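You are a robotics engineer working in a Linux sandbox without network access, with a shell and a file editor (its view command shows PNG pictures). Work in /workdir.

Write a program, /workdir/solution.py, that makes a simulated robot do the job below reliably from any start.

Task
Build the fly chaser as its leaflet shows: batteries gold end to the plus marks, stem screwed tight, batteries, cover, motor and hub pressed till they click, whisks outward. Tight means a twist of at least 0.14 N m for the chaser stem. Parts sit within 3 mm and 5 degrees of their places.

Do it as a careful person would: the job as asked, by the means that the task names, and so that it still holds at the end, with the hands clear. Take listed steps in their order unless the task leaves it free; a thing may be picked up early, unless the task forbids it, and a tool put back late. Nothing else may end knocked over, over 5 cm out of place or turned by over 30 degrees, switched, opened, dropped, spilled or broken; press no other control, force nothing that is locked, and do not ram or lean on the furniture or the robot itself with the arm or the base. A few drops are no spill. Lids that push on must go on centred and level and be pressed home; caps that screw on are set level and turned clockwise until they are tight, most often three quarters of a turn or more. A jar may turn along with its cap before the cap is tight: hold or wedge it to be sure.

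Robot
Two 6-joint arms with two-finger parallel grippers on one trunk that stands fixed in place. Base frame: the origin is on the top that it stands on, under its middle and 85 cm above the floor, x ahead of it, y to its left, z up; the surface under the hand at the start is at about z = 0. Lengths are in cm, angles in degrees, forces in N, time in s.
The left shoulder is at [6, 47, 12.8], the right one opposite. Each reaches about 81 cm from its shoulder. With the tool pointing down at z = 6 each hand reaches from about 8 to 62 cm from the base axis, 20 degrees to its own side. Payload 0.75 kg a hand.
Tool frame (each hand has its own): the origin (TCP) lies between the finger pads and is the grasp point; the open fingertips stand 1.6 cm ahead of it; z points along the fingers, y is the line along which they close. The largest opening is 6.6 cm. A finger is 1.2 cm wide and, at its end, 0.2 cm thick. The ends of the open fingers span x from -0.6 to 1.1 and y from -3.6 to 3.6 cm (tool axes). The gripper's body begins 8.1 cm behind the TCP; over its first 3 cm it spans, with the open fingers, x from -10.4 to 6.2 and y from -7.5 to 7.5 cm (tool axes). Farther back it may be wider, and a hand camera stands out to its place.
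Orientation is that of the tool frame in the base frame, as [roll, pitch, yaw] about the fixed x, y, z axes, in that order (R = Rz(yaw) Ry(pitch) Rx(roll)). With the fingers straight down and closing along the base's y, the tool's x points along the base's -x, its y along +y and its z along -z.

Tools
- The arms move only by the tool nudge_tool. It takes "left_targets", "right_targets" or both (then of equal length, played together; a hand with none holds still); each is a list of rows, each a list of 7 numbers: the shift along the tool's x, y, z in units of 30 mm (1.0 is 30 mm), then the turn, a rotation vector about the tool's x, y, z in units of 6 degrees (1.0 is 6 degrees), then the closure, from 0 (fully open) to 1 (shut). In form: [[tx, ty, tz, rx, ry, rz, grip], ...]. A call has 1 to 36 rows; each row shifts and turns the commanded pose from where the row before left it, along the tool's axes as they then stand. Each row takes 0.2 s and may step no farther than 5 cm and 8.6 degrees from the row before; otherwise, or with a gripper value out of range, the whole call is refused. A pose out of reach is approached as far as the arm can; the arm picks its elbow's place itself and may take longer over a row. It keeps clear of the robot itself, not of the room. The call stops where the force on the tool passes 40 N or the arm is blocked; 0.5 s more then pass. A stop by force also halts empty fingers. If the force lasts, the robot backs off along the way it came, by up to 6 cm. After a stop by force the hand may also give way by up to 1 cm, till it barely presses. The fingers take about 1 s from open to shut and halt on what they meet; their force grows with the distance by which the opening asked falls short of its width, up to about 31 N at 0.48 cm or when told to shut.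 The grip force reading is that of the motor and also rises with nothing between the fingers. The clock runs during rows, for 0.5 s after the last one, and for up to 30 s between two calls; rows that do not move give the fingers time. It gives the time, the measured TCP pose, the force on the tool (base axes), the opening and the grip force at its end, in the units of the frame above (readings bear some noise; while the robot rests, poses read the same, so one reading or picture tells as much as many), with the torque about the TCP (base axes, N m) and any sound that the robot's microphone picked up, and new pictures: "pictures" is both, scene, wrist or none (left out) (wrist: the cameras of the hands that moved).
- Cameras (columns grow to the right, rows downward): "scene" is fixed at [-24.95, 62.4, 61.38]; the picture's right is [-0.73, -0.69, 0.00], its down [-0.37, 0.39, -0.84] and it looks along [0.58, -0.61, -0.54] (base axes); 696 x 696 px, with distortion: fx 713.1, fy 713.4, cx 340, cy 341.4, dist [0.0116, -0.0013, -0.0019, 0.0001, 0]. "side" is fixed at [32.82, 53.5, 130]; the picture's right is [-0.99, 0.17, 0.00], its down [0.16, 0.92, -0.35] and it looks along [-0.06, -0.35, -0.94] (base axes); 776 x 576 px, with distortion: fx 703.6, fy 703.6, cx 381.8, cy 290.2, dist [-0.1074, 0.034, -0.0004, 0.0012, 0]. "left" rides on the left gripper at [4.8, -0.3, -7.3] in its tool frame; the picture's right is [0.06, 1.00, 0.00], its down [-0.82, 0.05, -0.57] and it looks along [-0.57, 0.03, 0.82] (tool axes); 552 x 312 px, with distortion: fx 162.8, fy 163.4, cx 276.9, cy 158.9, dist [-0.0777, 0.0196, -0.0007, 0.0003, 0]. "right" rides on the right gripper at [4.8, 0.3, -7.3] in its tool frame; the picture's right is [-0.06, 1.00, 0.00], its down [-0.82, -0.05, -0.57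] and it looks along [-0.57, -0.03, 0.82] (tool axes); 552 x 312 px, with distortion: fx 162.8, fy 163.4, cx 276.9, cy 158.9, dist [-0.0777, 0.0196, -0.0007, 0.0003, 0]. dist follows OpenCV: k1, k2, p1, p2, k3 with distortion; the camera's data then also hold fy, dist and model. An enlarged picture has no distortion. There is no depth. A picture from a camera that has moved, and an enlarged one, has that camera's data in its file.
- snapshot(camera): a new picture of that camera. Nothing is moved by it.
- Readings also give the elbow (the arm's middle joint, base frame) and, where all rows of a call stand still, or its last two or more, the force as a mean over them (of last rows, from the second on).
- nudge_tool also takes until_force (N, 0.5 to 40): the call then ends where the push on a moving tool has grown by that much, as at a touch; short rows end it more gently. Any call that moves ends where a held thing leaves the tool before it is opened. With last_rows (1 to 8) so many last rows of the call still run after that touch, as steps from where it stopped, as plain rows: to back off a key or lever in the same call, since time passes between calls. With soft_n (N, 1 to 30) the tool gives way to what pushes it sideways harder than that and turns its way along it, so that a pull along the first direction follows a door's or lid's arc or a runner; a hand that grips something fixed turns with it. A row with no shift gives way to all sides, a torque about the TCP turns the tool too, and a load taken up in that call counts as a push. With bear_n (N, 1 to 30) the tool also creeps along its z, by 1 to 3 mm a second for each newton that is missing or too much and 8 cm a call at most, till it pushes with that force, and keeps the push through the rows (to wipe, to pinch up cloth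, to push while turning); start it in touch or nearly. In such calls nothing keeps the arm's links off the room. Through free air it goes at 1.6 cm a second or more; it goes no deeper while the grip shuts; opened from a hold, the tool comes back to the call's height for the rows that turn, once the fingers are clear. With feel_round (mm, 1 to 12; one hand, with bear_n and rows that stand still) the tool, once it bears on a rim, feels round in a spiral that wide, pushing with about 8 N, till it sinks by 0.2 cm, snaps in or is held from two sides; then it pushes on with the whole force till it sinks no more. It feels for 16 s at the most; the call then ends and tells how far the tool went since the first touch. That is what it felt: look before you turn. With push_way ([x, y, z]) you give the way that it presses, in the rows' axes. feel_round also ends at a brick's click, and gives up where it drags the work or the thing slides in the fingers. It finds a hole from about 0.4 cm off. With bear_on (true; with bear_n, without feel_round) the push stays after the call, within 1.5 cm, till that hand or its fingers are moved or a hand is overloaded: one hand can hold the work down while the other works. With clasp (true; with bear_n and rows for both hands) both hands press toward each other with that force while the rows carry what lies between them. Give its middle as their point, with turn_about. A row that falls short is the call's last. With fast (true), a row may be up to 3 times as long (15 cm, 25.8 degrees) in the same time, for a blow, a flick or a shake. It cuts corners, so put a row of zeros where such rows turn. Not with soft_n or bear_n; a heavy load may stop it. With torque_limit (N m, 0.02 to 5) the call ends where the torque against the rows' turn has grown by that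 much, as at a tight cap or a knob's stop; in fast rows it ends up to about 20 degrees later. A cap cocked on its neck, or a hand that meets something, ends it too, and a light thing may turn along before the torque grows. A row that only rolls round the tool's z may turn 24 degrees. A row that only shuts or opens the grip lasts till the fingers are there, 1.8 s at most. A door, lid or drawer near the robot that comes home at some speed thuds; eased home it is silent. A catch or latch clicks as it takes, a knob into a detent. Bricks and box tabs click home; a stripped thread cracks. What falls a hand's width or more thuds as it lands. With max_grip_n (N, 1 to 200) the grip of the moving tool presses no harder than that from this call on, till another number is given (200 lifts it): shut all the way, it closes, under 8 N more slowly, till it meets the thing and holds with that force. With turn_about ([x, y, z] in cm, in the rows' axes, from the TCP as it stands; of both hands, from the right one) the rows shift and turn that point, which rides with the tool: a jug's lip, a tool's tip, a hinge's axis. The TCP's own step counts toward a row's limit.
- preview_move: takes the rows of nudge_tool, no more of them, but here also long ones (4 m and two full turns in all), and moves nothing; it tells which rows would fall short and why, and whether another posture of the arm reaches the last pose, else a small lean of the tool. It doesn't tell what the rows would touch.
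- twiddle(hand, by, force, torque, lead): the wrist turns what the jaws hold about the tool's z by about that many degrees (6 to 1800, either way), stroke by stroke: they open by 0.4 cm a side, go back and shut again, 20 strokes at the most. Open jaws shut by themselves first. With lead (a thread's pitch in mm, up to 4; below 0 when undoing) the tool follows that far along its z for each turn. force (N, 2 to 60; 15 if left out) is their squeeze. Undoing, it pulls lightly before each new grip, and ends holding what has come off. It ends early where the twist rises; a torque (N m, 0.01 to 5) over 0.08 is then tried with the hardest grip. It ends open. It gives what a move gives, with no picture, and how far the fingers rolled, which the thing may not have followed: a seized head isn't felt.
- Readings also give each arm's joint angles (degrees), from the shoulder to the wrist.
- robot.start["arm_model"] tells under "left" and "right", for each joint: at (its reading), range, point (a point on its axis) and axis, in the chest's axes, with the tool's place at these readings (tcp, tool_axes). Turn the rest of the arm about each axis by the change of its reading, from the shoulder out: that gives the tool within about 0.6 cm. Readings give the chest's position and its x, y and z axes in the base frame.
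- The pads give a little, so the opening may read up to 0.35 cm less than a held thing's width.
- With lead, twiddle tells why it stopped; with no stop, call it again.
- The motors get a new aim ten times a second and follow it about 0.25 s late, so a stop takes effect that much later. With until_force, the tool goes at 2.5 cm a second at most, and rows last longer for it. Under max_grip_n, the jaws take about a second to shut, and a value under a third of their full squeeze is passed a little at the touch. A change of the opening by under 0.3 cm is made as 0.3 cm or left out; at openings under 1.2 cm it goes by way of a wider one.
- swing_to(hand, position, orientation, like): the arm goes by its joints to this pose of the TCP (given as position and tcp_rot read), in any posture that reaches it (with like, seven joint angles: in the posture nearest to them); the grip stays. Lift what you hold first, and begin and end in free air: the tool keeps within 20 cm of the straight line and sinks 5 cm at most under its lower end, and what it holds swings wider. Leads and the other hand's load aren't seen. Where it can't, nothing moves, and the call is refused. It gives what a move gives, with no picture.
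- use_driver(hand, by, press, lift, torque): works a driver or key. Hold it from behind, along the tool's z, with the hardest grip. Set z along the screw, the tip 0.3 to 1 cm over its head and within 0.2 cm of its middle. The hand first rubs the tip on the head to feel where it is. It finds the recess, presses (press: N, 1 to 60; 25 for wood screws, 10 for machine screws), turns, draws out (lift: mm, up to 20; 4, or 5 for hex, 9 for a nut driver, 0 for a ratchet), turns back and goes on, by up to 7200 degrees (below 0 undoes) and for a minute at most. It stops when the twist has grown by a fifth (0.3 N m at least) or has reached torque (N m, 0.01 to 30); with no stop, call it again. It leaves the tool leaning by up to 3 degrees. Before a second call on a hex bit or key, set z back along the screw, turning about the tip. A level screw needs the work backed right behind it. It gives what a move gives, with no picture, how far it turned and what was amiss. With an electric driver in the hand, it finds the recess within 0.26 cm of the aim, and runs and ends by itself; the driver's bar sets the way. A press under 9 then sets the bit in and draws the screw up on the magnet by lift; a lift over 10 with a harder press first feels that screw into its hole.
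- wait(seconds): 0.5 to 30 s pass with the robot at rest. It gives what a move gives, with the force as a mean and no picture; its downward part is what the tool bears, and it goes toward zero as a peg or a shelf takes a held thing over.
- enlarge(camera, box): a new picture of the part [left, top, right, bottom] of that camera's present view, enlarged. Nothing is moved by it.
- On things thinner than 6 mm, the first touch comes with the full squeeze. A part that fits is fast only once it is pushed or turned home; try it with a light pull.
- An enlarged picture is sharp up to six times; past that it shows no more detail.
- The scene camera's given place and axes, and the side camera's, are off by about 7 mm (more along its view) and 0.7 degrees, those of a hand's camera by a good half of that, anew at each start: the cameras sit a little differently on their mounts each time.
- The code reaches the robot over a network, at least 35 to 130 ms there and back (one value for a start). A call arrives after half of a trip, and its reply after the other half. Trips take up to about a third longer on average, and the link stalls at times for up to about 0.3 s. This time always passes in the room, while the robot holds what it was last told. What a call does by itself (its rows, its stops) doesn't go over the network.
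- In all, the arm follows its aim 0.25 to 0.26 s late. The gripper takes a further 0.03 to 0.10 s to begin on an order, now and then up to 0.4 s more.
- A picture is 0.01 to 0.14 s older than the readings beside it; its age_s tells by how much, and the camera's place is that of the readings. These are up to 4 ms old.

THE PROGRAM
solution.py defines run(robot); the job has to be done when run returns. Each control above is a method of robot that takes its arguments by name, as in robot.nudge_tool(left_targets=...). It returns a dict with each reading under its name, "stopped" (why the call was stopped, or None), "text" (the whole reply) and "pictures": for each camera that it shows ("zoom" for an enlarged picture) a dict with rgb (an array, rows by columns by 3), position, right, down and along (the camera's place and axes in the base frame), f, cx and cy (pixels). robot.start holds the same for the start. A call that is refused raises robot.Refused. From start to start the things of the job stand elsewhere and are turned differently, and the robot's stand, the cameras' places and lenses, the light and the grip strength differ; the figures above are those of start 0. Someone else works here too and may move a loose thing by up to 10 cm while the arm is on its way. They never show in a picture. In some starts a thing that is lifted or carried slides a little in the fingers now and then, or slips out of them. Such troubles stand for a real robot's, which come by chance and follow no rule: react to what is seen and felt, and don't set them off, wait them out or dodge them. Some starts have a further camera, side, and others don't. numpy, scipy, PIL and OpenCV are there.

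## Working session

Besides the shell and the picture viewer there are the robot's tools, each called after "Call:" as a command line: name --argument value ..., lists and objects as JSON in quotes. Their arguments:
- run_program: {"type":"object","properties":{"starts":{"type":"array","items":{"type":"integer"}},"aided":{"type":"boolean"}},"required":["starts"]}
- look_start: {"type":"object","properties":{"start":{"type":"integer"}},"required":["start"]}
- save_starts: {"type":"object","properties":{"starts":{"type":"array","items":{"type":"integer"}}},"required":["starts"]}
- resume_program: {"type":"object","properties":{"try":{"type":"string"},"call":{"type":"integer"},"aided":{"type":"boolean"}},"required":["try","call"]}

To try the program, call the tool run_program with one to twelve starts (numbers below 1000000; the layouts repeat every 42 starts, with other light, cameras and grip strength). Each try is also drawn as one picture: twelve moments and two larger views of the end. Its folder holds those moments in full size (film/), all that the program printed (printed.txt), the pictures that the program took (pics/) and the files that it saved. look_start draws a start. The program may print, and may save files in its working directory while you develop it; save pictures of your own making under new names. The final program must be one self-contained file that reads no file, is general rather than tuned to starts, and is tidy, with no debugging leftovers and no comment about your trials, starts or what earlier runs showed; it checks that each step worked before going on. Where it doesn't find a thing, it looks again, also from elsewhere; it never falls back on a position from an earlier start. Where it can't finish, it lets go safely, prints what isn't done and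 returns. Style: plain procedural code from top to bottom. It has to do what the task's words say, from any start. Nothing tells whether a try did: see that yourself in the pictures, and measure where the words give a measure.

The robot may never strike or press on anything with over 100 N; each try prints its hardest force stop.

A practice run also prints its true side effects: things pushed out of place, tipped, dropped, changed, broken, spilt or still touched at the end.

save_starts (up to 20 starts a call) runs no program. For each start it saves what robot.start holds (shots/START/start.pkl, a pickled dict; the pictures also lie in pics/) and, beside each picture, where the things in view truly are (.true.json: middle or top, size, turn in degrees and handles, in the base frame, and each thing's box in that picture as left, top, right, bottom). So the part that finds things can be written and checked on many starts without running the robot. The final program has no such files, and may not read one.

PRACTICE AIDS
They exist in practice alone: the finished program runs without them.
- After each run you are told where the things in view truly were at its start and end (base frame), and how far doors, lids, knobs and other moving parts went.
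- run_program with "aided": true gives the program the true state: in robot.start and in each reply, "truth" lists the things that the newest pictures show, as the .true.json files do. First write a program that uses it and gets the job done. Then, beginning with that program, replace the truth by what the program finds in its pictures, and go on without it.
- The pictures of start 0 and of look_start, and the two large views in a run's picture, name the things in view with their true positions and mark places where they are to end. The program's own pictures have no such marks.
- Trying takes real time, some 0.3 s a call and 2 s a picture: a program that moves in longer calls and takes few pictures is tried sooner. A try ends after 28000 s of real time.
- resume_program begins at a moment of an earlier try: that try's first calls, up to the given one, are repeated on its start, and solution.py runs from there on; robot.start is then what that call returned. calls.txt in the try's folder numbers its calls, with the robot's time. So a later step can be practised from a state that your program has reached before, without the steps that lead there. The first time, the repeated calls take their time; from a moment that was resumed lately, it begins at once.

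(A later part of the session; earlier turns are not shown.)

```bash
cd /workdir; cat src/g_find.py src/h_room.py
```

```text
# ---------------------------------------------------------------------------
# Finding things in the pictures
# ---------------------------------------------------------------------------

UPRIGHT, UPSIDE_DOWN, ON_LEFT, ON_RIGHT, ON_END = (0, 0, 0), (180, 0, 0), (90, 0, 0), (-90, 0, 0), (0, -90, 0)
# For each part: the paint to look for and about how many square cm of it show, the step between the yaws that are
# tried, and the ways that it may lie, each with the span of yaws that look different.  The likely ways come first.
PARTS = dict(
    base=dict(paint=TEAL, area=110, step=10, likely=1, rests=[(UPRIGHT, 360)]),
    battery=dict(paint=BLUE, area=7, step=20, likely=1, rests=[(UPRIGHT, 360), (ON_END, 1), ((0, 90, 0), 1)]),
    cover=dict(paint=WHITE, area=50, step=12, likely=1, rests=[(UPRIGHT, 180), (ON_LEFT, 360), (ON_END, 360), (UPSIDE_DOWN, 180)]),
    stem=dict(paint=None, step=7.5, likely=1, rests=[(UPRIGHT, 1), (ON_LEFT, 360)]),
    motor=dict(paint=TEAL, area=18, step=20, likely=1, rests=[(ON_LEFT, 360), (UPRIGHT, 1)]),
    hub=dict(paint=RED, area=12, step=15, likely=3, rests=[(UPRIGHT, 180), (ON_LEFT, 360), (UPSIDE_DOWN, 180), (ON_END, 360)]),
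    whisk=dict(paint=PINK, area=30, step=8, likely=4, rests=[((0, 5, 0), 360), (ON_LEFT, 360), (ON_RIGHT, 360), (UPSIDE_DOWN, 360)]))
CELL = 0.5
GROUND = np.moveaxis(np.mgrid[7:58:CELL, -42:60:CELL, 1.8:2], 0, -1)[:, :, 0]


def named(name):
    return [body for body in state['things'] if body['name'] == name]


def middle_of(body):
    corners = body['shape']['points']
    return apply(body['T'], (corners.min(0) + corners.max(0)) / 2)


def lies_over(name, points, margin=0.0):
    return np.any([(abs(apply(inv(body['T']), points)[..., :2]) < body['shape']['bounds'][0, 1, :2] - margin).all(-1)
                   for body in named(name)], 0)


def resting(name, rest, yaw, point):
    """The pose of a part that lies at a point."""
    body = make_body(name, turn(yaw * Z) @ turn(rest))
    level = BOARD_Z * lies_over('board', point) + DECK_Z * lies_over('base', point, 0.5) * (name != 'base')
    return shift(*(point - middle_of(body))[:2], level - corners_of(body)[:, 2].min()) @ body['T']


def at_pixels(image, view, points):
    """What an image of the view's size holds where these points show, and 0 outside."""
    px, depth = project(view, points)
    inside = in_picture(view, px) & (depth > 1)
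    px = np.where(inside[..., None], px, 0).round().astype(int)
    return image[px[..., 1], px[..., 0]] * inside


def solid_things(*left_out):
    return [body for body in things_but(*left_out) if body['name'] not in ('table', 'board', 'zone')]


def surroundings(*left_out):
    """The shapes and poses of the things that may hide others."""
    return [dict(shape=body['shape'], T=body['T']) for body in things_but(*left_out) if body['name'] not in ('table', 'zone', 'trunk')]


def unexplained(views, *left_out):
    """Copies of views in which the known things are covered up."""
    return [dict(view, open=sight_map(view, solid_things(*left_out))) for view in views]


def paint_map(views, paint):
    """How much of a paint shows at each place of the table."""
    total, weight = np.zeros(GROUND.shape[:2]), np.full(GROUND.shape[:2], 0.05)
    for view in views:
        sight = at_pixels(view['open'], view, GROUND) * unit(view['T'][:3, 3] - GROUND)[..., 2] ** 3
        total += sight * at_pixels(nearness_maps(view, 4)[paint], view, GROUND) / 255
        weight += sight
    return total / weight


def patches(views, paint, area):
    """The middles of the patches of a paint, first those whose area is nearest to this; white stands out only on the board."""
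    mask = (paint_map(views, paint) > 0.35) & ((paint != WHITE) | lies_over('board', GROUND, 1.5))
    count, labels = cv2.connectedComponents(cv2.morphologyEx(mask.astype(np.uint8), cv2.MORPH_CLOSE, np.ones((3, 3))))
    cells = [GROUND[labels == k] for k in range(1, count)]
    cells = sorted((c for c in cells if len(c) * CELL ** 2 > area / 12), key=lambda c: abs(np.log(len(c) * CELL ** 2 / area)))
    return [(c.min(0) + c.max(0)) / 2 for c in cells[:6]]


def best_views(views, points, count):
    """The views that show these points best, from different sides."""
    toward = np.array([view['T'][:3, 3] for view in views]) - np.mean(points, 0)
    worth = np.array([at_pixels(view['open'], view, points).mean() ** 2 * min(view['f'] / far, 14)
                      for view, far in zip(views, norm(toward))]) * unit(toward)[:, 2]
    chosen = []
    while len(chosen) < count and worth.max() > 0.2:
        chosen.append(views[worth.argmax()])
        worth *= (0.3 + 0.7 * ramp(angle(toward, toward[worth.argmax()]), 0, 30)) * (worth < worth.max())
    return chosen


def guesses(views, name, point, radius, rests):
    """The best scores and poses of a part near a point: for each way of lying, two that point differently."""
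    part, found = PARTS[name], []
    near = best_views(views, point + disc_of(radius, radius / 2), 2 if part['paint'] in PLAIN else 4)
    for rest, span in rests:
        poses = [resting(name, rest, yaw, point) for yaw in np.arange(0, span, part['step'])]
        tried = sorted(search(near, SHAPES[name], poses, disc_of(radius, 0.45)), key=lambda guess: -guess[0])
        found += tried[:1] + [guess for guess in tried if norm(gap(guess[1], tried[0][1])[3:]) > 70][:1]
    return found


def refine(views, body, reach, doubt=(0.8, 10, np.eye(3)), stands_for=None):
    """Fits a body to views, among the other things; returns how well it matches."""
    trial = dict(shape=body['shape'], T=body['T'], info=spread(*doubt))
    lines = fit(views, [trial] + surroundings(body, stands_for), reach, count=160)
    if DRAW[0] and reach != 10 or DRAW[0] > 1: dump(views, lines)  # debug
    body.update({key: trial[key] for key in ('T', 'match', 'seen', 'proof', 'cov')})
    return body['match'] if body['seen'] > 25 else 0.0


def skin_of(body):
    return apply(body['T'], body['shape']['skin'][:, :3])


def fitted(views, name, found, stands_for=None):
    """The best guesses that match once they are fitted, and lie on the table and not within other things."""
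    found = sorted(found, key=lambda guess: -guess[0])[:6]
    bodies = [make_body(name, T) for score, T in found if score > max(0.6 * found[0][0], 0.08)]
    bodies = [body for body in bodies if refine(best_views(views, skin_of(body), 4), body, 10, stands_for=stands_for) > 0.38]
    return [body for body in bodies if corners_of(body)[:, 2].min() < 5.5
            and clearance(carried(body['T'], body['shape']['skin']), solid_things(stands_for)).min() > -1.2]


def find_near(views, name, point, radius, rests, stands_for=None):
    """The pose of a part near a point that most of the views' edges speak for."""
    bodies = fitted(views, name, guesses(views, name, point, radius, rests), stands_for)
    return max(bodies, key=lambda body: body['proof'] * (1 + 0.1 * body['T'][2, 2]), default=None)


def candidates(views, name, any_way=False):
    """Yields the places on the table where a part may lie, the likeliest first."""
    part, views = PARTS[name], unexplained(views)
    rests, weak = part['rests'][:None if any_way else part['likely']], []
    for point in patches(views, part['paint'], part['area']) if part['paint'] else ():
        body = find_near(views, name, point, 4, rests)
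        if body is not None and body['match'] > 0.55:
            yield body
        elif body is not None:
            weak.append(body)
    yield from sorted(weak, key=lambda body: -body['match'])
    if part['paint'] not in PLAIN:
        found = [guess for point in GROUND[8::18, 8::18].reshape(-1, 3) for guess in guesses(views, name, point, 6.4, rests)]
        yield from sorted(fitted(views, name, found), key=lambda body: -body['match'])


# ---------------------------------------------------------------------------
# Getting to know the table: survey, calibration and the things that stand about
# ---------------------------------------------------------------------------

# Places of the tool for the survey: x, y toward the hand's own side, z, and how far it leans forward.
SURVEY = dict(left=[(18, 33, 25, 0), (33, 36, 27, 15), (25, 28, 31, 50), (35, 15, 26, 15), (18, 10, 25, 0)],
              right=[(18, 20, 25, 0), (33, 22, 27, 15), (25, 8, 31, 50), (35, 3, 26, 15), (18, -1, 25, 0)])


def zone(x, y, z, T=np.eye(4)):
    """A box that the arms keep out of."""
    return dict(name='zone', shape=make_shape([(HIDDEN, box(x, y, z))]), T=T)


def wide_views(hand):
    """Two pictures that cover what the camera sees above the fingers."""
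    return [picture(hand, (column, 0), 150) for column in (150, 402)]


def survey():
    """Pictures of the whole table by the empty hands; after trouble they are taken from other places."""
    views = []
    for hand in [hand for hand in HANDS if state[hand]['held'] is None]:
        park(OTHER[hand])
        grip(hand, FULL_OPENING)
        for x, y, z, tilt in SURVEY[hand]:
            T = pose(rot(-tilt * Y) @ DOWN, (x, y * np.sign(SHOULDER[hand][1]), z))
            T = moved(T, min(state['doubt'], 3) * state['random'].uniform(-1, 1, 6) * [1, 1.5, 0, 2, 2, 10])
            postures = joints_for(hand, np.array([shift(-0.5 * up, 0, up) @ T for up in (0, 4, 8, 12)]))
            postures = postures[joint_room(postures) > 3]
            for joints in postures[room_at(hand, postures, obstacles(hand)) > 3][:1]:
                travel(hand, joints)
                views += wide_views(hand)
    if not views:
        raise Trouble('there is no room to look from')
    return views


def circle_base(base):
    """Close-ups of the base from postures that differ as much as they can."""
    views, weights = [], [2, 2, 2, 1, 1, 0.7]
    for hand in HANDS[::-1]:
        park(OTHER[hand])
        used = [posture(hand)]
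        for _ in range(6):
            postures = viewpoints(hand, middle_of(base), (21, 33), (40, 90))[0]
            novelty = cdist(postures * weights, np.array(used) * weights).min(1)
            used.append(postures[np.argmax(np.minimum(novelty, 90) - 0.15 * effort(hand, postures))])
            travel(hand, used[-1])
            views += [close_up(hand, corners_of(base), 3.5), picture(hand)]
    return views[::2], views[1::2]


def slid_pose(views, body, radius, yaws):
    """The likeliest pose of a big thing that may be slid within a radius, and turned by these yaws."""
    poses = [moved(body['T'], np.r_[0, 0, 0, yaw * Z]) for yaw in yaws]
    return max(search(views, body['shape'], poses, disc_of(radius, 0.7), 0.8), key=lambda guess: guess[0])[1]


def find_furniture(views, name, point, radius, yaws):
    """Looks for a big thing that stands level on the table near a point."""
    body = make_body(name, shift(*point[:2], 0))
    views = best_views(views, skin_of(body), 6)
    body['T'] = slid_pose(views, body, radius, yaws)
    return body if refine(views, body, 14, ((2, 2, 0.1), (0.3, 0.3, 4))) > 0.3 else None


def calibrate(views):
    """Finds the joints' offsets, the base and the board.  Returns all the views that were used."""
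    bases = [base for view in views for base in islice(candidates([view], 'base'), 1)]
    if not bases:
        raise Trouble('the base is not in sight')
    base = max(bases, key=lambda body: body['proof'])
    close, wide = circle_base(base)
    sightings = [s for view in close for s in sighting(view, base, 6)]
    if min(sum(s['hand'] == hand for s in sightings) for hand in HANDS) < 4:
        raise Trouble('the base did not show in enough pictures')
    solve_offsets(sightings, [base])
    for view in views + close + wide:
        place_view(view)
    wood = cv2.blur(paint_map(views, WOOD), (int(62 / CELL), int(23 / CELL)), borderType=cv2.BORDER_CONSTANT)
    board = find_furniture(views, 'board', GROUND.reshape(-1, 3)[wood.argmax()], 4, range(-6, 7, 2))
    if board is None:
        raise Trouble('the board is not in sight')
    sightings = [s for view in close for s in sighting(view, base, 0)] + [s for view in wide + views for s in sighting(view, board, 1)]
    misfits = solve_offsets(sightings, [base, board])
    note('cal',len(sightings),misfits.round(0),state['left']['offsets'],state['right']['offsets'])  # debug
    if min(sum(s['hand'] == hand and s['body'] is base and m < 8 for s, m in zip(sightings, misfits)) for hand in HANDS) < 4:
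        raise Trouble('the sightings of the base do not agree')
    state['things'] += [board, base]
    return [place_view(view) for view in views + wide]


def furnish(views):
    """Adds what stands behind the board, and keeps the arms high beyond its ends and where nothing was made out."""
    board = named('board')[0]['T']
    things = [zone((-13, 3), (43, 90), (0, 11), board), zone((3, 50), (51, 90), (0, 30), board),
              zone((8, 40), (-80, -33), (0, 10), board), zone((17, 40), (-80, -33), (0, 19), board)]
    for name, x, y, radius, yaw, unseen in (('leaflet', 26, -10, 8, 9, ((13, 40), (-35, 14), (0, 27))),
                                            ('scale', 27, 22, 10, 20, ((13, 45), (10, 35), (0, 21))),
                                            ('printer', 26, 41, 5, 6, ((9, 40), (33, 51), (0, 11)))):
        body = find_furniture(views, name, apply(board, (x, y, 0)), radius, np.linspace(-yaw, yaw, 7))
        things.append(zone(*unseen, board) if body is None else body)
    return things
```

```bash
cd /workdir; cat src/i_grasp.py src/j_hold.py
```

```text
# ---------------------------------------------------------------------------
# Choosing grasps
# ---------------------------------------------------------------------------

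def grasps(points, toward, closing, width, beyond, tilts=(0,), cost=0.0, seats=False, aside=0.2):
    """A family of grasps about points of a part: the fingers come toward them, leaning by the tilts about the line
    that they close along, and their tips reach beyond them, or less far at a cost."""
    poses, costs = [], []
    for (k, point), tilt, less, side in product(enumerate(points), tilts, (0, 0.3, 0.6), BOTH):
        z, slant = rot(tilt * closing) @ toward, np.radians(abs(tilt))
        R = frames(np.cross(side * closing, z), z)
        depth = (beyond - less - 0.6 * np.sin(slant)) / np.cos(slant)
        if depth > 0.1 and beyond - less > 0.35:
            poses.append(pose(R, point) @ shift(-aside, 0, min(depth, beyond + 0.2) - 1.58))
            costs.append(cost + 1.5 * k + 4 * less + abs(tilt) / 10)
    return dict(poses=np.array(poses), costs=np.array(costs), width=width, seats=seats)


def clear_of_hand(name, family):
    """The grasps of a family that keep the part away from the gripper's body and its camera."""
    keep = clearance(carried(family['poses'], HAND_BALLS), [make_body(name, np.eye(4))]).min(1) > 2.6
    return dict(family, poses=family['poses'][keep], costs=family['costs'][keep])


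SOME_TILTS, ALL_TILTS = (0, 12, -12, 24, -24), (0, 12, -12, 24, -24, 36, -36, 48, -48)
GRASPS = {name: [clear_of_hand(name, family) for family in families] for name, families in dict(
    battery=[grasps([(0, 0, 0)], -Z, Y, 1.44, 0.8, ALL_TILTS, seats=True),
             grasps([(1.7, 0, 0), (-1.7, 0, 0)], -Z, Y, 1.44, 0.8, ALL_TILTS, 3)] + [
        grasps([(1.8 * k, 0, 0)], -k * X, Y, 1.44, 0.7, SOME_TILTS, 5) for k in BOTH],
    cover=[grasps([(0, 0, 3.3)], -Z, Y, 1.32, 0.75, SOME_TILTS + (36, -36), seats=True)] + [
        grasps([(0, 3.27 * k, 0.8)], Z, Y, 0.2, 0.8, ALL_TILTS, 5) for k in BOTH] + [
        grasps([(1.3 * k, 0, 3.3)], -k * X, Y, 1.32, 0.7, (0,), 5) for k in BOTH],
    stem=[grasps([(0, 0, 10)], -Z, Y, 2.18, 1.2, SOME_TILTS, seats=True),
          grasps([(0, 0, 8.5), (0, 0, 6), (0, 0, 4)], -X, Y, 2.18, 1.0, ALL_TILTS, 1, seats=True)],
    motor=[grasps([(0, 0, 2.6)], -Z, Y, 3.4, 1.2, SOME_TILTS, seats=True),
           grasps([(0, 0, 2.3), (0, 0, 1.2)], -X, Y, 3.4, 1.0, ALL_TILTS, 1, seats=True)],
    hub=[grasps([(0, 0, 0.85)], -Z, Y, 1.79, 0.65, SOME_TILTS + (36, -36), seats=True),
         grasps([(2.1, 0, 0.8)], Z, Y, 1.44, 0.6, SOME_TILTS, 3)] + [
        grasps([(2.1, 0, 0.8)], k * Y, Z, 1.59, 0.6, SOME_TILTS, 3) for k in BOTH] + [
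        grasps([(2.1, 0, 0.8)], -X, closing, 1.5, 0.6, SOME_TILTS, 4) for closing in (Y, Z)],
    whisk=[grasps([(0, 0, 0.85)], -Z, Y, 1.4, 0.65, SOME_TILTS + (36, -36), seats=True)] + [
        grasps([(3.5, 0, 1), (5, 0, 1), (7, 0, 1)], k * Y, Z, 0.18, 0.7, SOME_TILTS, 3) for k in BOTH] + [
        grasps([(3, 0, 1), (4.5, 0, 1)], k * Z, Y, 1.6, 0.7, SOME_TILTS, 5) for k in BOTH] + [
        grasps([(0, 0, -0.65)], Z, closing, 0.8, 0.5, SOME_TILTS, 3) for closing in (X, Y)]).items()}
ROUND = np.arange(0, 360, 12)
ALIKE = dict(battery=hinge(0, ROUND), cover=hinge(2, [0, 180]), stem=hinge(2, ROUND),
             motor=hinge(2, ROUND), hub=hinge(2, [0, 180]), whisk=hinge(2, [0]))
SPARE = (1.8, 0.8)
BACK_OFF = 5.0


def comfort(postures):
    """A cost for postures near the joints' stops or with the wrist straight or much twisted."""
    cost = np.maximum(18 - joint_room(postures), 0) / 4 + np.maximum(35 - abs(postures[..., 4]), 0) / 8
    cost += np.maximum(abs(postures[..., 3]) - 50, 0) / 25 + np.maximum(postures[..., 2] - 125, 0) / 5
    return np.where((joint_room(postures) > 2.5) & (abs(postures[..., 4]) > 12), cost, np.inf)


def work_costs(hand, poses, away, width, bodies, near=0.05):
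    """The cost of bringing the tool to each of these poses from the way given, with the fingers so far open."""
    postures = joints_for(hand, poses)
    cost, balls = comfort(postures), hand_balls(width)
    for far, finger_room, arm_room in ((0, near, 0.6), (BACK_OFF / 2, near, 0.6), (BACK_OFF, 0.5, 0.9)):
        ok = np.flatnonzero(np.isfinite(cost))
        back = poses[ok]
        back[:, :3, 3] += far * np.broadcast_to(away, (len(poses), 3))[ok]
        joints = joints_for(hand, back, postures[ok])
        cost[ok] += np.where(abs(joints - postures[ok]).max(1) < 35, comfort(joints) / 3, np.inf)
        joints, ok = joints[np.isfinite(cost[ok])], ok[np.isfinite(cost[ok])]
        if len(ok):
            room = clearance(arm_balls(hand, joints, balls), bodies)
            fingers, arm = room[:, :FINGERS].min(1), room[:, FINGERS:].min(1)
            tight = 6 * np.maximum(0.25 - fingers, 0) + np.maximum(2.5 - arm, 0)
            cost[ok] += np.where((fingers > finger_room) & (arm > arm_room), tight, np.inf)
    return cost


def picks(hand, body, family):
    """The ways of taking a lying part with the grasps of a family."""
    holds = (ALIKE[body['name']][:, None] @ family['poses']).reshape(-1, 4, 4)
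    poses = body['T'] @ holds
    steep = np.flatnonzero((poses[:, 2, 2] < -0.35) & (abs(poses[:, 2, 1]) < 0.45))
    costs, widths = np.full(len(poses), np.inf), np.zeros(len(poses))
    for extra, spare in enumerate(SPARE):
        width, tried = min(family['width'] + spare, FULL_OPENING), steep[np.isinf(costs[steep])]
        costs[tried] = work_costs(hand, poses[tried], -poses[tried, :3, 2], width, things_but(body))
        costs[tried] += 3 * extra + 10 * abs(poses[tried, 2, 1]) + state['random'].uniform(0, state['doubt'], len(tried))
        widths[tried] = width
    count = len(family['costs'])
    best = costs.reshape(-1, count).argmin(0) * count + np.arange(count)
    return [dict(hand=hand, cost=costs[k] + cost, grasp=holds[k], open=widths[k], width=family['width'], seats=family['seats'])
            for k, cost in zip(best, family['costs']) if np.isfinite(costs[k])]


def seat_costs(hand, body, goals, grasps, width):
    """For each grasp, the least cost of setting a part at one of the goals, and that goal."""
    goals = (np.array(goals)[:, None] @ ALIKE[body['name']]).reshape(-1, 4, 4)
    poses = goals[:, None] @ grasps
    flat = poses.reshape(-1, 4, 4)
    costs = np.full(len(flat), np.inf)
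    level = np.flatnonzero((abs(flat[:, 2, 1]) < 0.25) & (flat[:, 2, 2] < 0.1))
    costs[level] = 20 * abs(flat[level, 2, 1]) + 4 * (1 + flat[level, 2, 2]) + state['random'].uniform(0, state['doubt'], len(level))
    for away in (Z + 0 * flat[:, :3, 2], -flat[:, :3, 2]):
        costs[level] += work_costs(hand, flat[level], away[level], width + 0.5, things_but(body), -0.12) / 2
        level = level[np.isfinite(costs[level])]
    costs[level] += abs(joints_for(hand, flat[level])[:, 5]) / 120
    costs = costs.reshape(poses.shape[:2])
    return costs.min(0), goals[costs.argmin(0)]


def offers(hand, body, goals):
    """The grasps that a hand may take a part over with: those that set it at a goal or, without goals, all."""
    found = []
    for family in GRASPS[body['name']]:
        if family['seats'] or goals is None:
            costs = family['costs'] + (seat_costs(hand, body, goals, family['poses'], family['width'])[0] if goals else 0)
            found += [dict(hand=hand, cost=cost, grasp=alike @ grasp, open=min(family['width'] + SPARE[0], FULL_OPENING),
                           width=family['width'], seats=family['seats'])
                      for grasp, cost in zip(family['poses'], costs) if np.isfinite(cost) for alike in ALIKE[body['name']]]
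    return found


def meetings(hold, body, takes):
    """Yields the ways for the other hand to take a part from this hold, the best first; each tells the giver's posture."""
    giver, taker, random = hold['hand'], OTHER[hold['hand']], state['random']
    takes = [take for take in takes if take['grasp'][:3, 2] @ hold['grasp'][:3, 2] < 0.5]
    takes = sorted(takes, key=lambda take: take['cost'] + random.uniform(0, 4))[:250]
    giving = [dict(balls=carried(hold['grasp'] @ shift(-back * Z), hand_balls(hold['width'] + spare))) for back, spare in ((0, 0), (1.5, 1))]
    room = np.array([clearance(carried(take['grasp'], hand_balls(take['open'])), giving).min() for take in takes])
    takes = [dict(take, cost=take['cost'] + 12 * max(0.6 - r, 0)) for take, r in zip(takes, room) if r > 0.15]
    if not takes:
        return
    places = np.zeros((4000, 4, 4)) + np.eye(4)
    places[:, :3, :3] = Rotation.random(len(places), random_state=random).as_matrix()
    places[:, :3, 3] = random.uniform((18, -22, 12), (38, 22, 30), (len(places), 3))
    postures = joints_for(giver, places @ hold['grasp'])
    costs = comfort(postures) + abs(places[:, 1, 3]) / 20 + (places[:, 2, 3] - 12) / 8
    keep = np.flatnonzero(costs < 6)[:400]
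    skin = carried(inv(hold['grasp']), body['shape']['skin'])
    keep = keep[room_at(giver, postures[keep], things_but(body), np.vstack([hand_balls(hold['width']), skin])) > 3.5]
    poses = places[keep, None] @ np.array([take['grasp'] for take in takes])
    costs = costs[keep, None] + comfort(joints_for(taker, poses)) + [take['cost'] for take in takes] + 2 * poses[..., 2, 2]
    for k in np.argsort(costs, axis=None)[:80]:
        i, j = divmod(k, len(takes))
        T, own, joints = poses[i, j][None], (places[keep[i]] @ hold['grasp'])[None], postures[keep[i]]
        bodies = things_but(body) + [dict(balls=arm_balls(giver, joints, hand_balls(hold['width'])))]
        cost = costs[i, j] + work_costs(taker, T, -T[:, :3, 2], takes[j]['open'], bodies)[0]
        if np.isfinite(cost):
            bodies[-1] = dict(balls=arm_balls(taker, joints_for(taker, T[0]), hand_balls(takes[j]['width'])))
            if np.isfinite(work_costs(giver, own, -own[:, :3, 2], hold['width'] + 1, bodies)[0]):
                yield dict(takes[j], cost=cost, posture=joints)


def way_on(hold, body, goals, passes):
    """The cost of setting a held part in place after so many handovers, and the first of them."""
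    if passes == 0:
        return seat_costs(hold['hand'], body, goals, hold['grasp'][None], hold['width'])[0][0] if hold['seats'] else np.inf, None
    takes = offers(OTHER[hold['hand']], body, goals if passes == 1 else None)
    for meeting in islice(meetings(hold, body, takes), 0, 40, 5):
        cost = 0 if passes == 1 else way_on(meeting, body, goals, 1)[0]
        if np.isfinite(cost):
            return meeting['cost'] + cost + 12, meeting
    return np.inf, None


def choose_pick(body, goals):
    """The best way to take a lying part so that it can be set at one of the goals."""
    kinds = [sorted(picks(hand, body, family), key=lambda hold: hold['cost']) for hand in HANDS for family in GRASPS[body['name']]]
    holds = [hold for _, hold in sorted(((hold['cost'] + rank, hold) for kind in kinds for rank, hold in enumerate(kind)), key=lambda e: e[0])]
    finishers, best = [hand for hand in HANDS if offers(hand, body, goals)], dict(cost=np.inf)
    for passes in range(3):
        fitting = [hold for hold in holds if (OTHER[hold['hand']] if passes == 1 else hold['hand']) in finishers]
        good = 0
        for hold in fitting[:40 if passes else None]:
            if hold['cost'] + 12 * passes < best['cost'] and (good < 3 or not passes):
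                cost = hold['cost'] + way_on(hold, body, goals, passes)[0]
                good, best = good + np.isfinite(cost), min(best, dict(hold, cost=cost), key=lambda plan: plan['cost'])
    if np.isinf(best['cost']):
        raise Trouble(f"no grasp brings the {body['name']} to its place")
    return best


# ---------------------------------------------------------------------------
# Taking and holding parts
# ---------------------------------------------------------------------------

def holder():
    return next((hand for hand in HANDS if state[hand]['held'] is not None), None)


def nearest_hand(point):
    return min(HANDS, key=lambda hand: norm(SHOULDER[hand] - point))


def two_views(hand, body, steepness=(40, 85), most_hidden=0.35):
    """Close-ups of a part from two sides, and not along it if it is long."""
    spans, views = np.ptp(body['shape']['points'], axis=0), []
    length = body['T'][:3, spans.argmax()] if spans.max() > 2.5 * np.median(spans) else None
    grip(hand, FULL_OPENING)
    for _ in range(2):
        views.append(look_at(hand, skin_of(body), solid_things(body), views, np.add((12, 18), 0.6 * spans.max()),
                             steepness, 2.2, length, most_hidden))
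    return views


def best_fit(views, body, poses, doubt, reach):
    """Fits a body from where it is thought to be and from other poses, and keeps the best.  Returns how well that matches."""
    trials = [dict(body, T=T) for T in [body['T'], *poses]]
    for trial, step in product(trials, (reach, 7)):
        trial['match'] = refine(views, trial, step, doubt, body)
    body.update(max(trials, key=lambda trial: trial['proof'] + 0.05 * abs(trial['proof']) * (trial is trials[0])))
    return body['match']


def inspect(body):
    """Looks at a lying part closely and finds its pose afresh."""
    hand = nearest_hand(middle_of(body))
    park(OTHER[hand])
    views = two_views(hand, body)
    found = find_near(views, body['name'], middle_of(body), 2.0, PARTS[body['name']]['rests'], body)
    if best_fit(views, body, [found['T']] if found else [], (0.5, 5), 14) < 0.45:
        body['lost'] = True
        raise Trouble(f"the {body['name']} is not where it was seen")
    note(versus(body, layout()))  # debug
    return views


def measure_held(hand, views=(), leeway=0.1):
    """Finds how a part sits in the fingers; it may have slid between them or pivoted about their tips."""
    body, T = state[hand]['held'], tool(hand)
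    if not views:
        skin = skin_of(body)
        near = norm(skin - T[:3, 3]) < 6
        views = [close_up(hand, points, 1.5) for points in ([skin] if near.all() else [skin[near], skin])]
    before, pinch = body['T'], T @ shift(0.2, 0, 1.2)
    poses = [pinch @ turn(pivot * Y) @ inv(pinch) @ body['T'] for pivot in range(-40, 41, 5)]
    found = search(views, body['shape'], poses, disc_of(2.0, 0.2, (T[:3, 0], T[:3, 2])), 0.15 + leeway / 2)
    found = [guess for _, guess in sorted(found, key=lambda guess: -guess[0])[:3]]
    match = best_fit(views, body, found, (np.add((0.2, 0, 0.2), leeway), (2, 5, 2), T[:3, :3]), 20)
    note('held', match, gap(inv(T) @ before, inv(T) @ body['T']))  # debug
    if match < 0.4:
        body['T'] = before
        raise Trouble(f"the {body['name']} does not show in the fingers")
    body['in_hand'] = inv(tool(hand)) @ body['T']


def approach(hand, T, away):
    """Travels to where the tool can glide to a pose against a way, as near to it as there is room for."""
    goal = joints_for(hand, T)
    postures = joints_for(hand, np.array([shift(far * away) @ T for far in BACK_OFF + np.arange(0, 9, 2)]), goal)
    postures = postures[np.cumprod((joint_room(postures) > 1) & (abs(postures - goal).max(1) < 60)) > 0]
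    if not len(postures):
        raise Trouble('the place is out of reach')
    room = room_at(hand, postures, obstacles(hand))
    travel(hand, postures[np.argmax(np.minimum(room, 2.2) - 0.03 * np.arange(len(room)))])


def withdraw(hand, away, least=BACK_OFF):
    """Glides along a way till the arm has room about it."""
    poses = np.array([shift(far * away) @ tool(hand) for far in least + np.arange(-3, 9, 1.5)])
    postures = joints_for(hand, poses, posture(hand))
    keep = np.cumprod((joint_room(postures) > 1) & (abs(postures - posture(hand)).max(1) < 60)) > 0
    if keep.any():
        room = np.minimum(room_at(hand, postures[keep], obstacles(hand)), 2.2)
        glide(hand, poses[np.argmax(room - 0.03 * abs(np.arange(len(room)) - 2))], 1.0)


def reach_for(body, plan):
    """Brings a hand to a grasp, having checked on the way in that the part is where it was seen."""
    hand = plan['hand']
    grip(hand, plan['open'])
    T = body['T'] @ plan['grasp']
    approach(hand, T, -T[:3, 2])
    glide(hand, T @ shift(-3.2 * Z))
    skin, check = skin_of(body), dict(body)
    view = close_up(hand, skin[norm(skin - T[:3, 3]) < 7], 1.2)
    for reach in (24, 8):
        match = refine([view], check, reach, (0.2, 1.5), body)
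    note('hover', match, gap(body['T'], check['T']))  # debug
    if match < 0.38 or norm(gap(T, check['T'] @ plan['grasp'])[:3]) > 0.8:
        raise Trouble(f"the {body['name']} is not where it was seen")
    T = check['T'] @ plan['grasp']
    settle(hand, T @ shift(-1.8 * Z))
    creep(hand, T, 1.5 * Z, T[:3, 2], 0.12, tries=4)
    note('at', gap(T, tool(hand)))  # debug
    return check['T']


def take(body, plan):
    hand, seen = plan['hand'], reach_for(body, plan)
    in_hand = inv(tool(hand)) @ seen
    grip(hand, 0)
    note('shut', opening(hand), state['reading'][hand + '_grip_force'])  # debug
    if not -0.33 < opening(hand) - plan['width'] < 0.3:
        grip(hand, plan['open'])
        raise Trouble(f"the fingers missed the {body['name']}")
    state[OTHER[hand]]['held'], state[hand]['held'] = None, body
    body.update(T=tool(hand) @ in_hand, in_hand=in_hand, width=plan['width'], seats=plan['seats'])


def let_go(hand, spare=0.9):
    """Opens the fingers a little and draws them back."""
    state[hand]['held'] = None
    grip(hand, opening(hand) + spare)
    withdraw(hand, -tool(hand)[:3, 2])


def pick_up(body, goals):
    plan = choose_pick(body, goals)
    note('plan', plan['hand'], plan['cost'], plan['grasp'][:3, 3], plan['grasp'][:3, 2], plan['open'] - plan['width'])  # debug
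    park(OTHER[plan['hand']])
    take(body, plan)
    withdraw(plan['hand'], Z)


def hand_over(giver, meeting):
    """The other hand looks at the held part and takes it, and the giver draws back."""
    taker, body = OTHER[giver], state[giver]['held']
    note('meet', meeting['cost'], meeting['grasp'][:3, 3], meeting['grasp'][:3, 2])  # debug
    park(taker)
    travel(giver, meeting['posture'])
    before = body['in_hand']
    measure_held(giver)
    measure_held(giver, two_views(taker, body, (-20, 85), 0.6), 0.4)
    change = gap(before @ meeting['grasp'], body['in_hand'] @ meeting['grasp'])
    T, bodies = (body['T'] @ meeting['grasp'])[None], things_but(body) + [arm_body(giver)]
    if norm(change[:3]) > 0.6 and np.isinf(work_costs(taker, T, -T[:, :3, 2], meeting['open'], bodies)[0]):
        raise Trouble(f"the {body['name']} has slid in the fingers")
    take(body, meeting)
    let_go(giver, 1.3)
    park(giver)


def pass_on(goals):
    """Passes the held part from hand to hand till it is held so that it can be set at one of the goals."""
    for _ in range(4):
        hand = holder()
        body = state[hand]['held']
        measure_held(hand)
        hold = dict(hand=hand, grasp=inv(body['in_hand']), width=body['width'], seats=body['seats'])
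        ways = (way_on(hold, body, goals, passes) for passes in range(3))
        cost, meeting = next((way for way in ways if np.isfinite(way[0])), (np.inf, None))
        if np.isinf(cost):
            break
        if meeting is None:
            return hand
        hand_over(hand, meeting)
    raise Trouble('the part cannot be set in place as it is held')


def set_down(hand):
    """Lays the held part on a free place."""
    body, boards = state[hand]['held'], named('board')
    goals = [shift(0.3 * Z) @ resting(body['name'], rest, yaw, np.array([x, y, 0])) for rest, _ in PARTS[body['name']]['rests']
             for yaw, x, y in state['random'].uniform((0, 22, -26), (360, 40, 28), (80, 3)) if body['name'] != 'stem' or rest != UPRIGHT]
    skins = carried(np.array(goals), body['shape']['skin'])
    free = (clearance(skins, solid_things(body)).min(1) > 3) & (clearance(skins + [0, 0, 0.5, 0], boards).min(1) > 0)
    cost, goals = seat_costs(hand, body, np.array(goals)[free], inv(body['in_hand'])[None], body['width'])
    if np.isinf(cost[0]):
        raise Trouble(f"there is no place to lay the {body['name']} down")
    T = goals[0] @ inv(body['in_hand'])
    approach(hand, T, Z)
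    settle(hand, T)
    let_go(hand)
```

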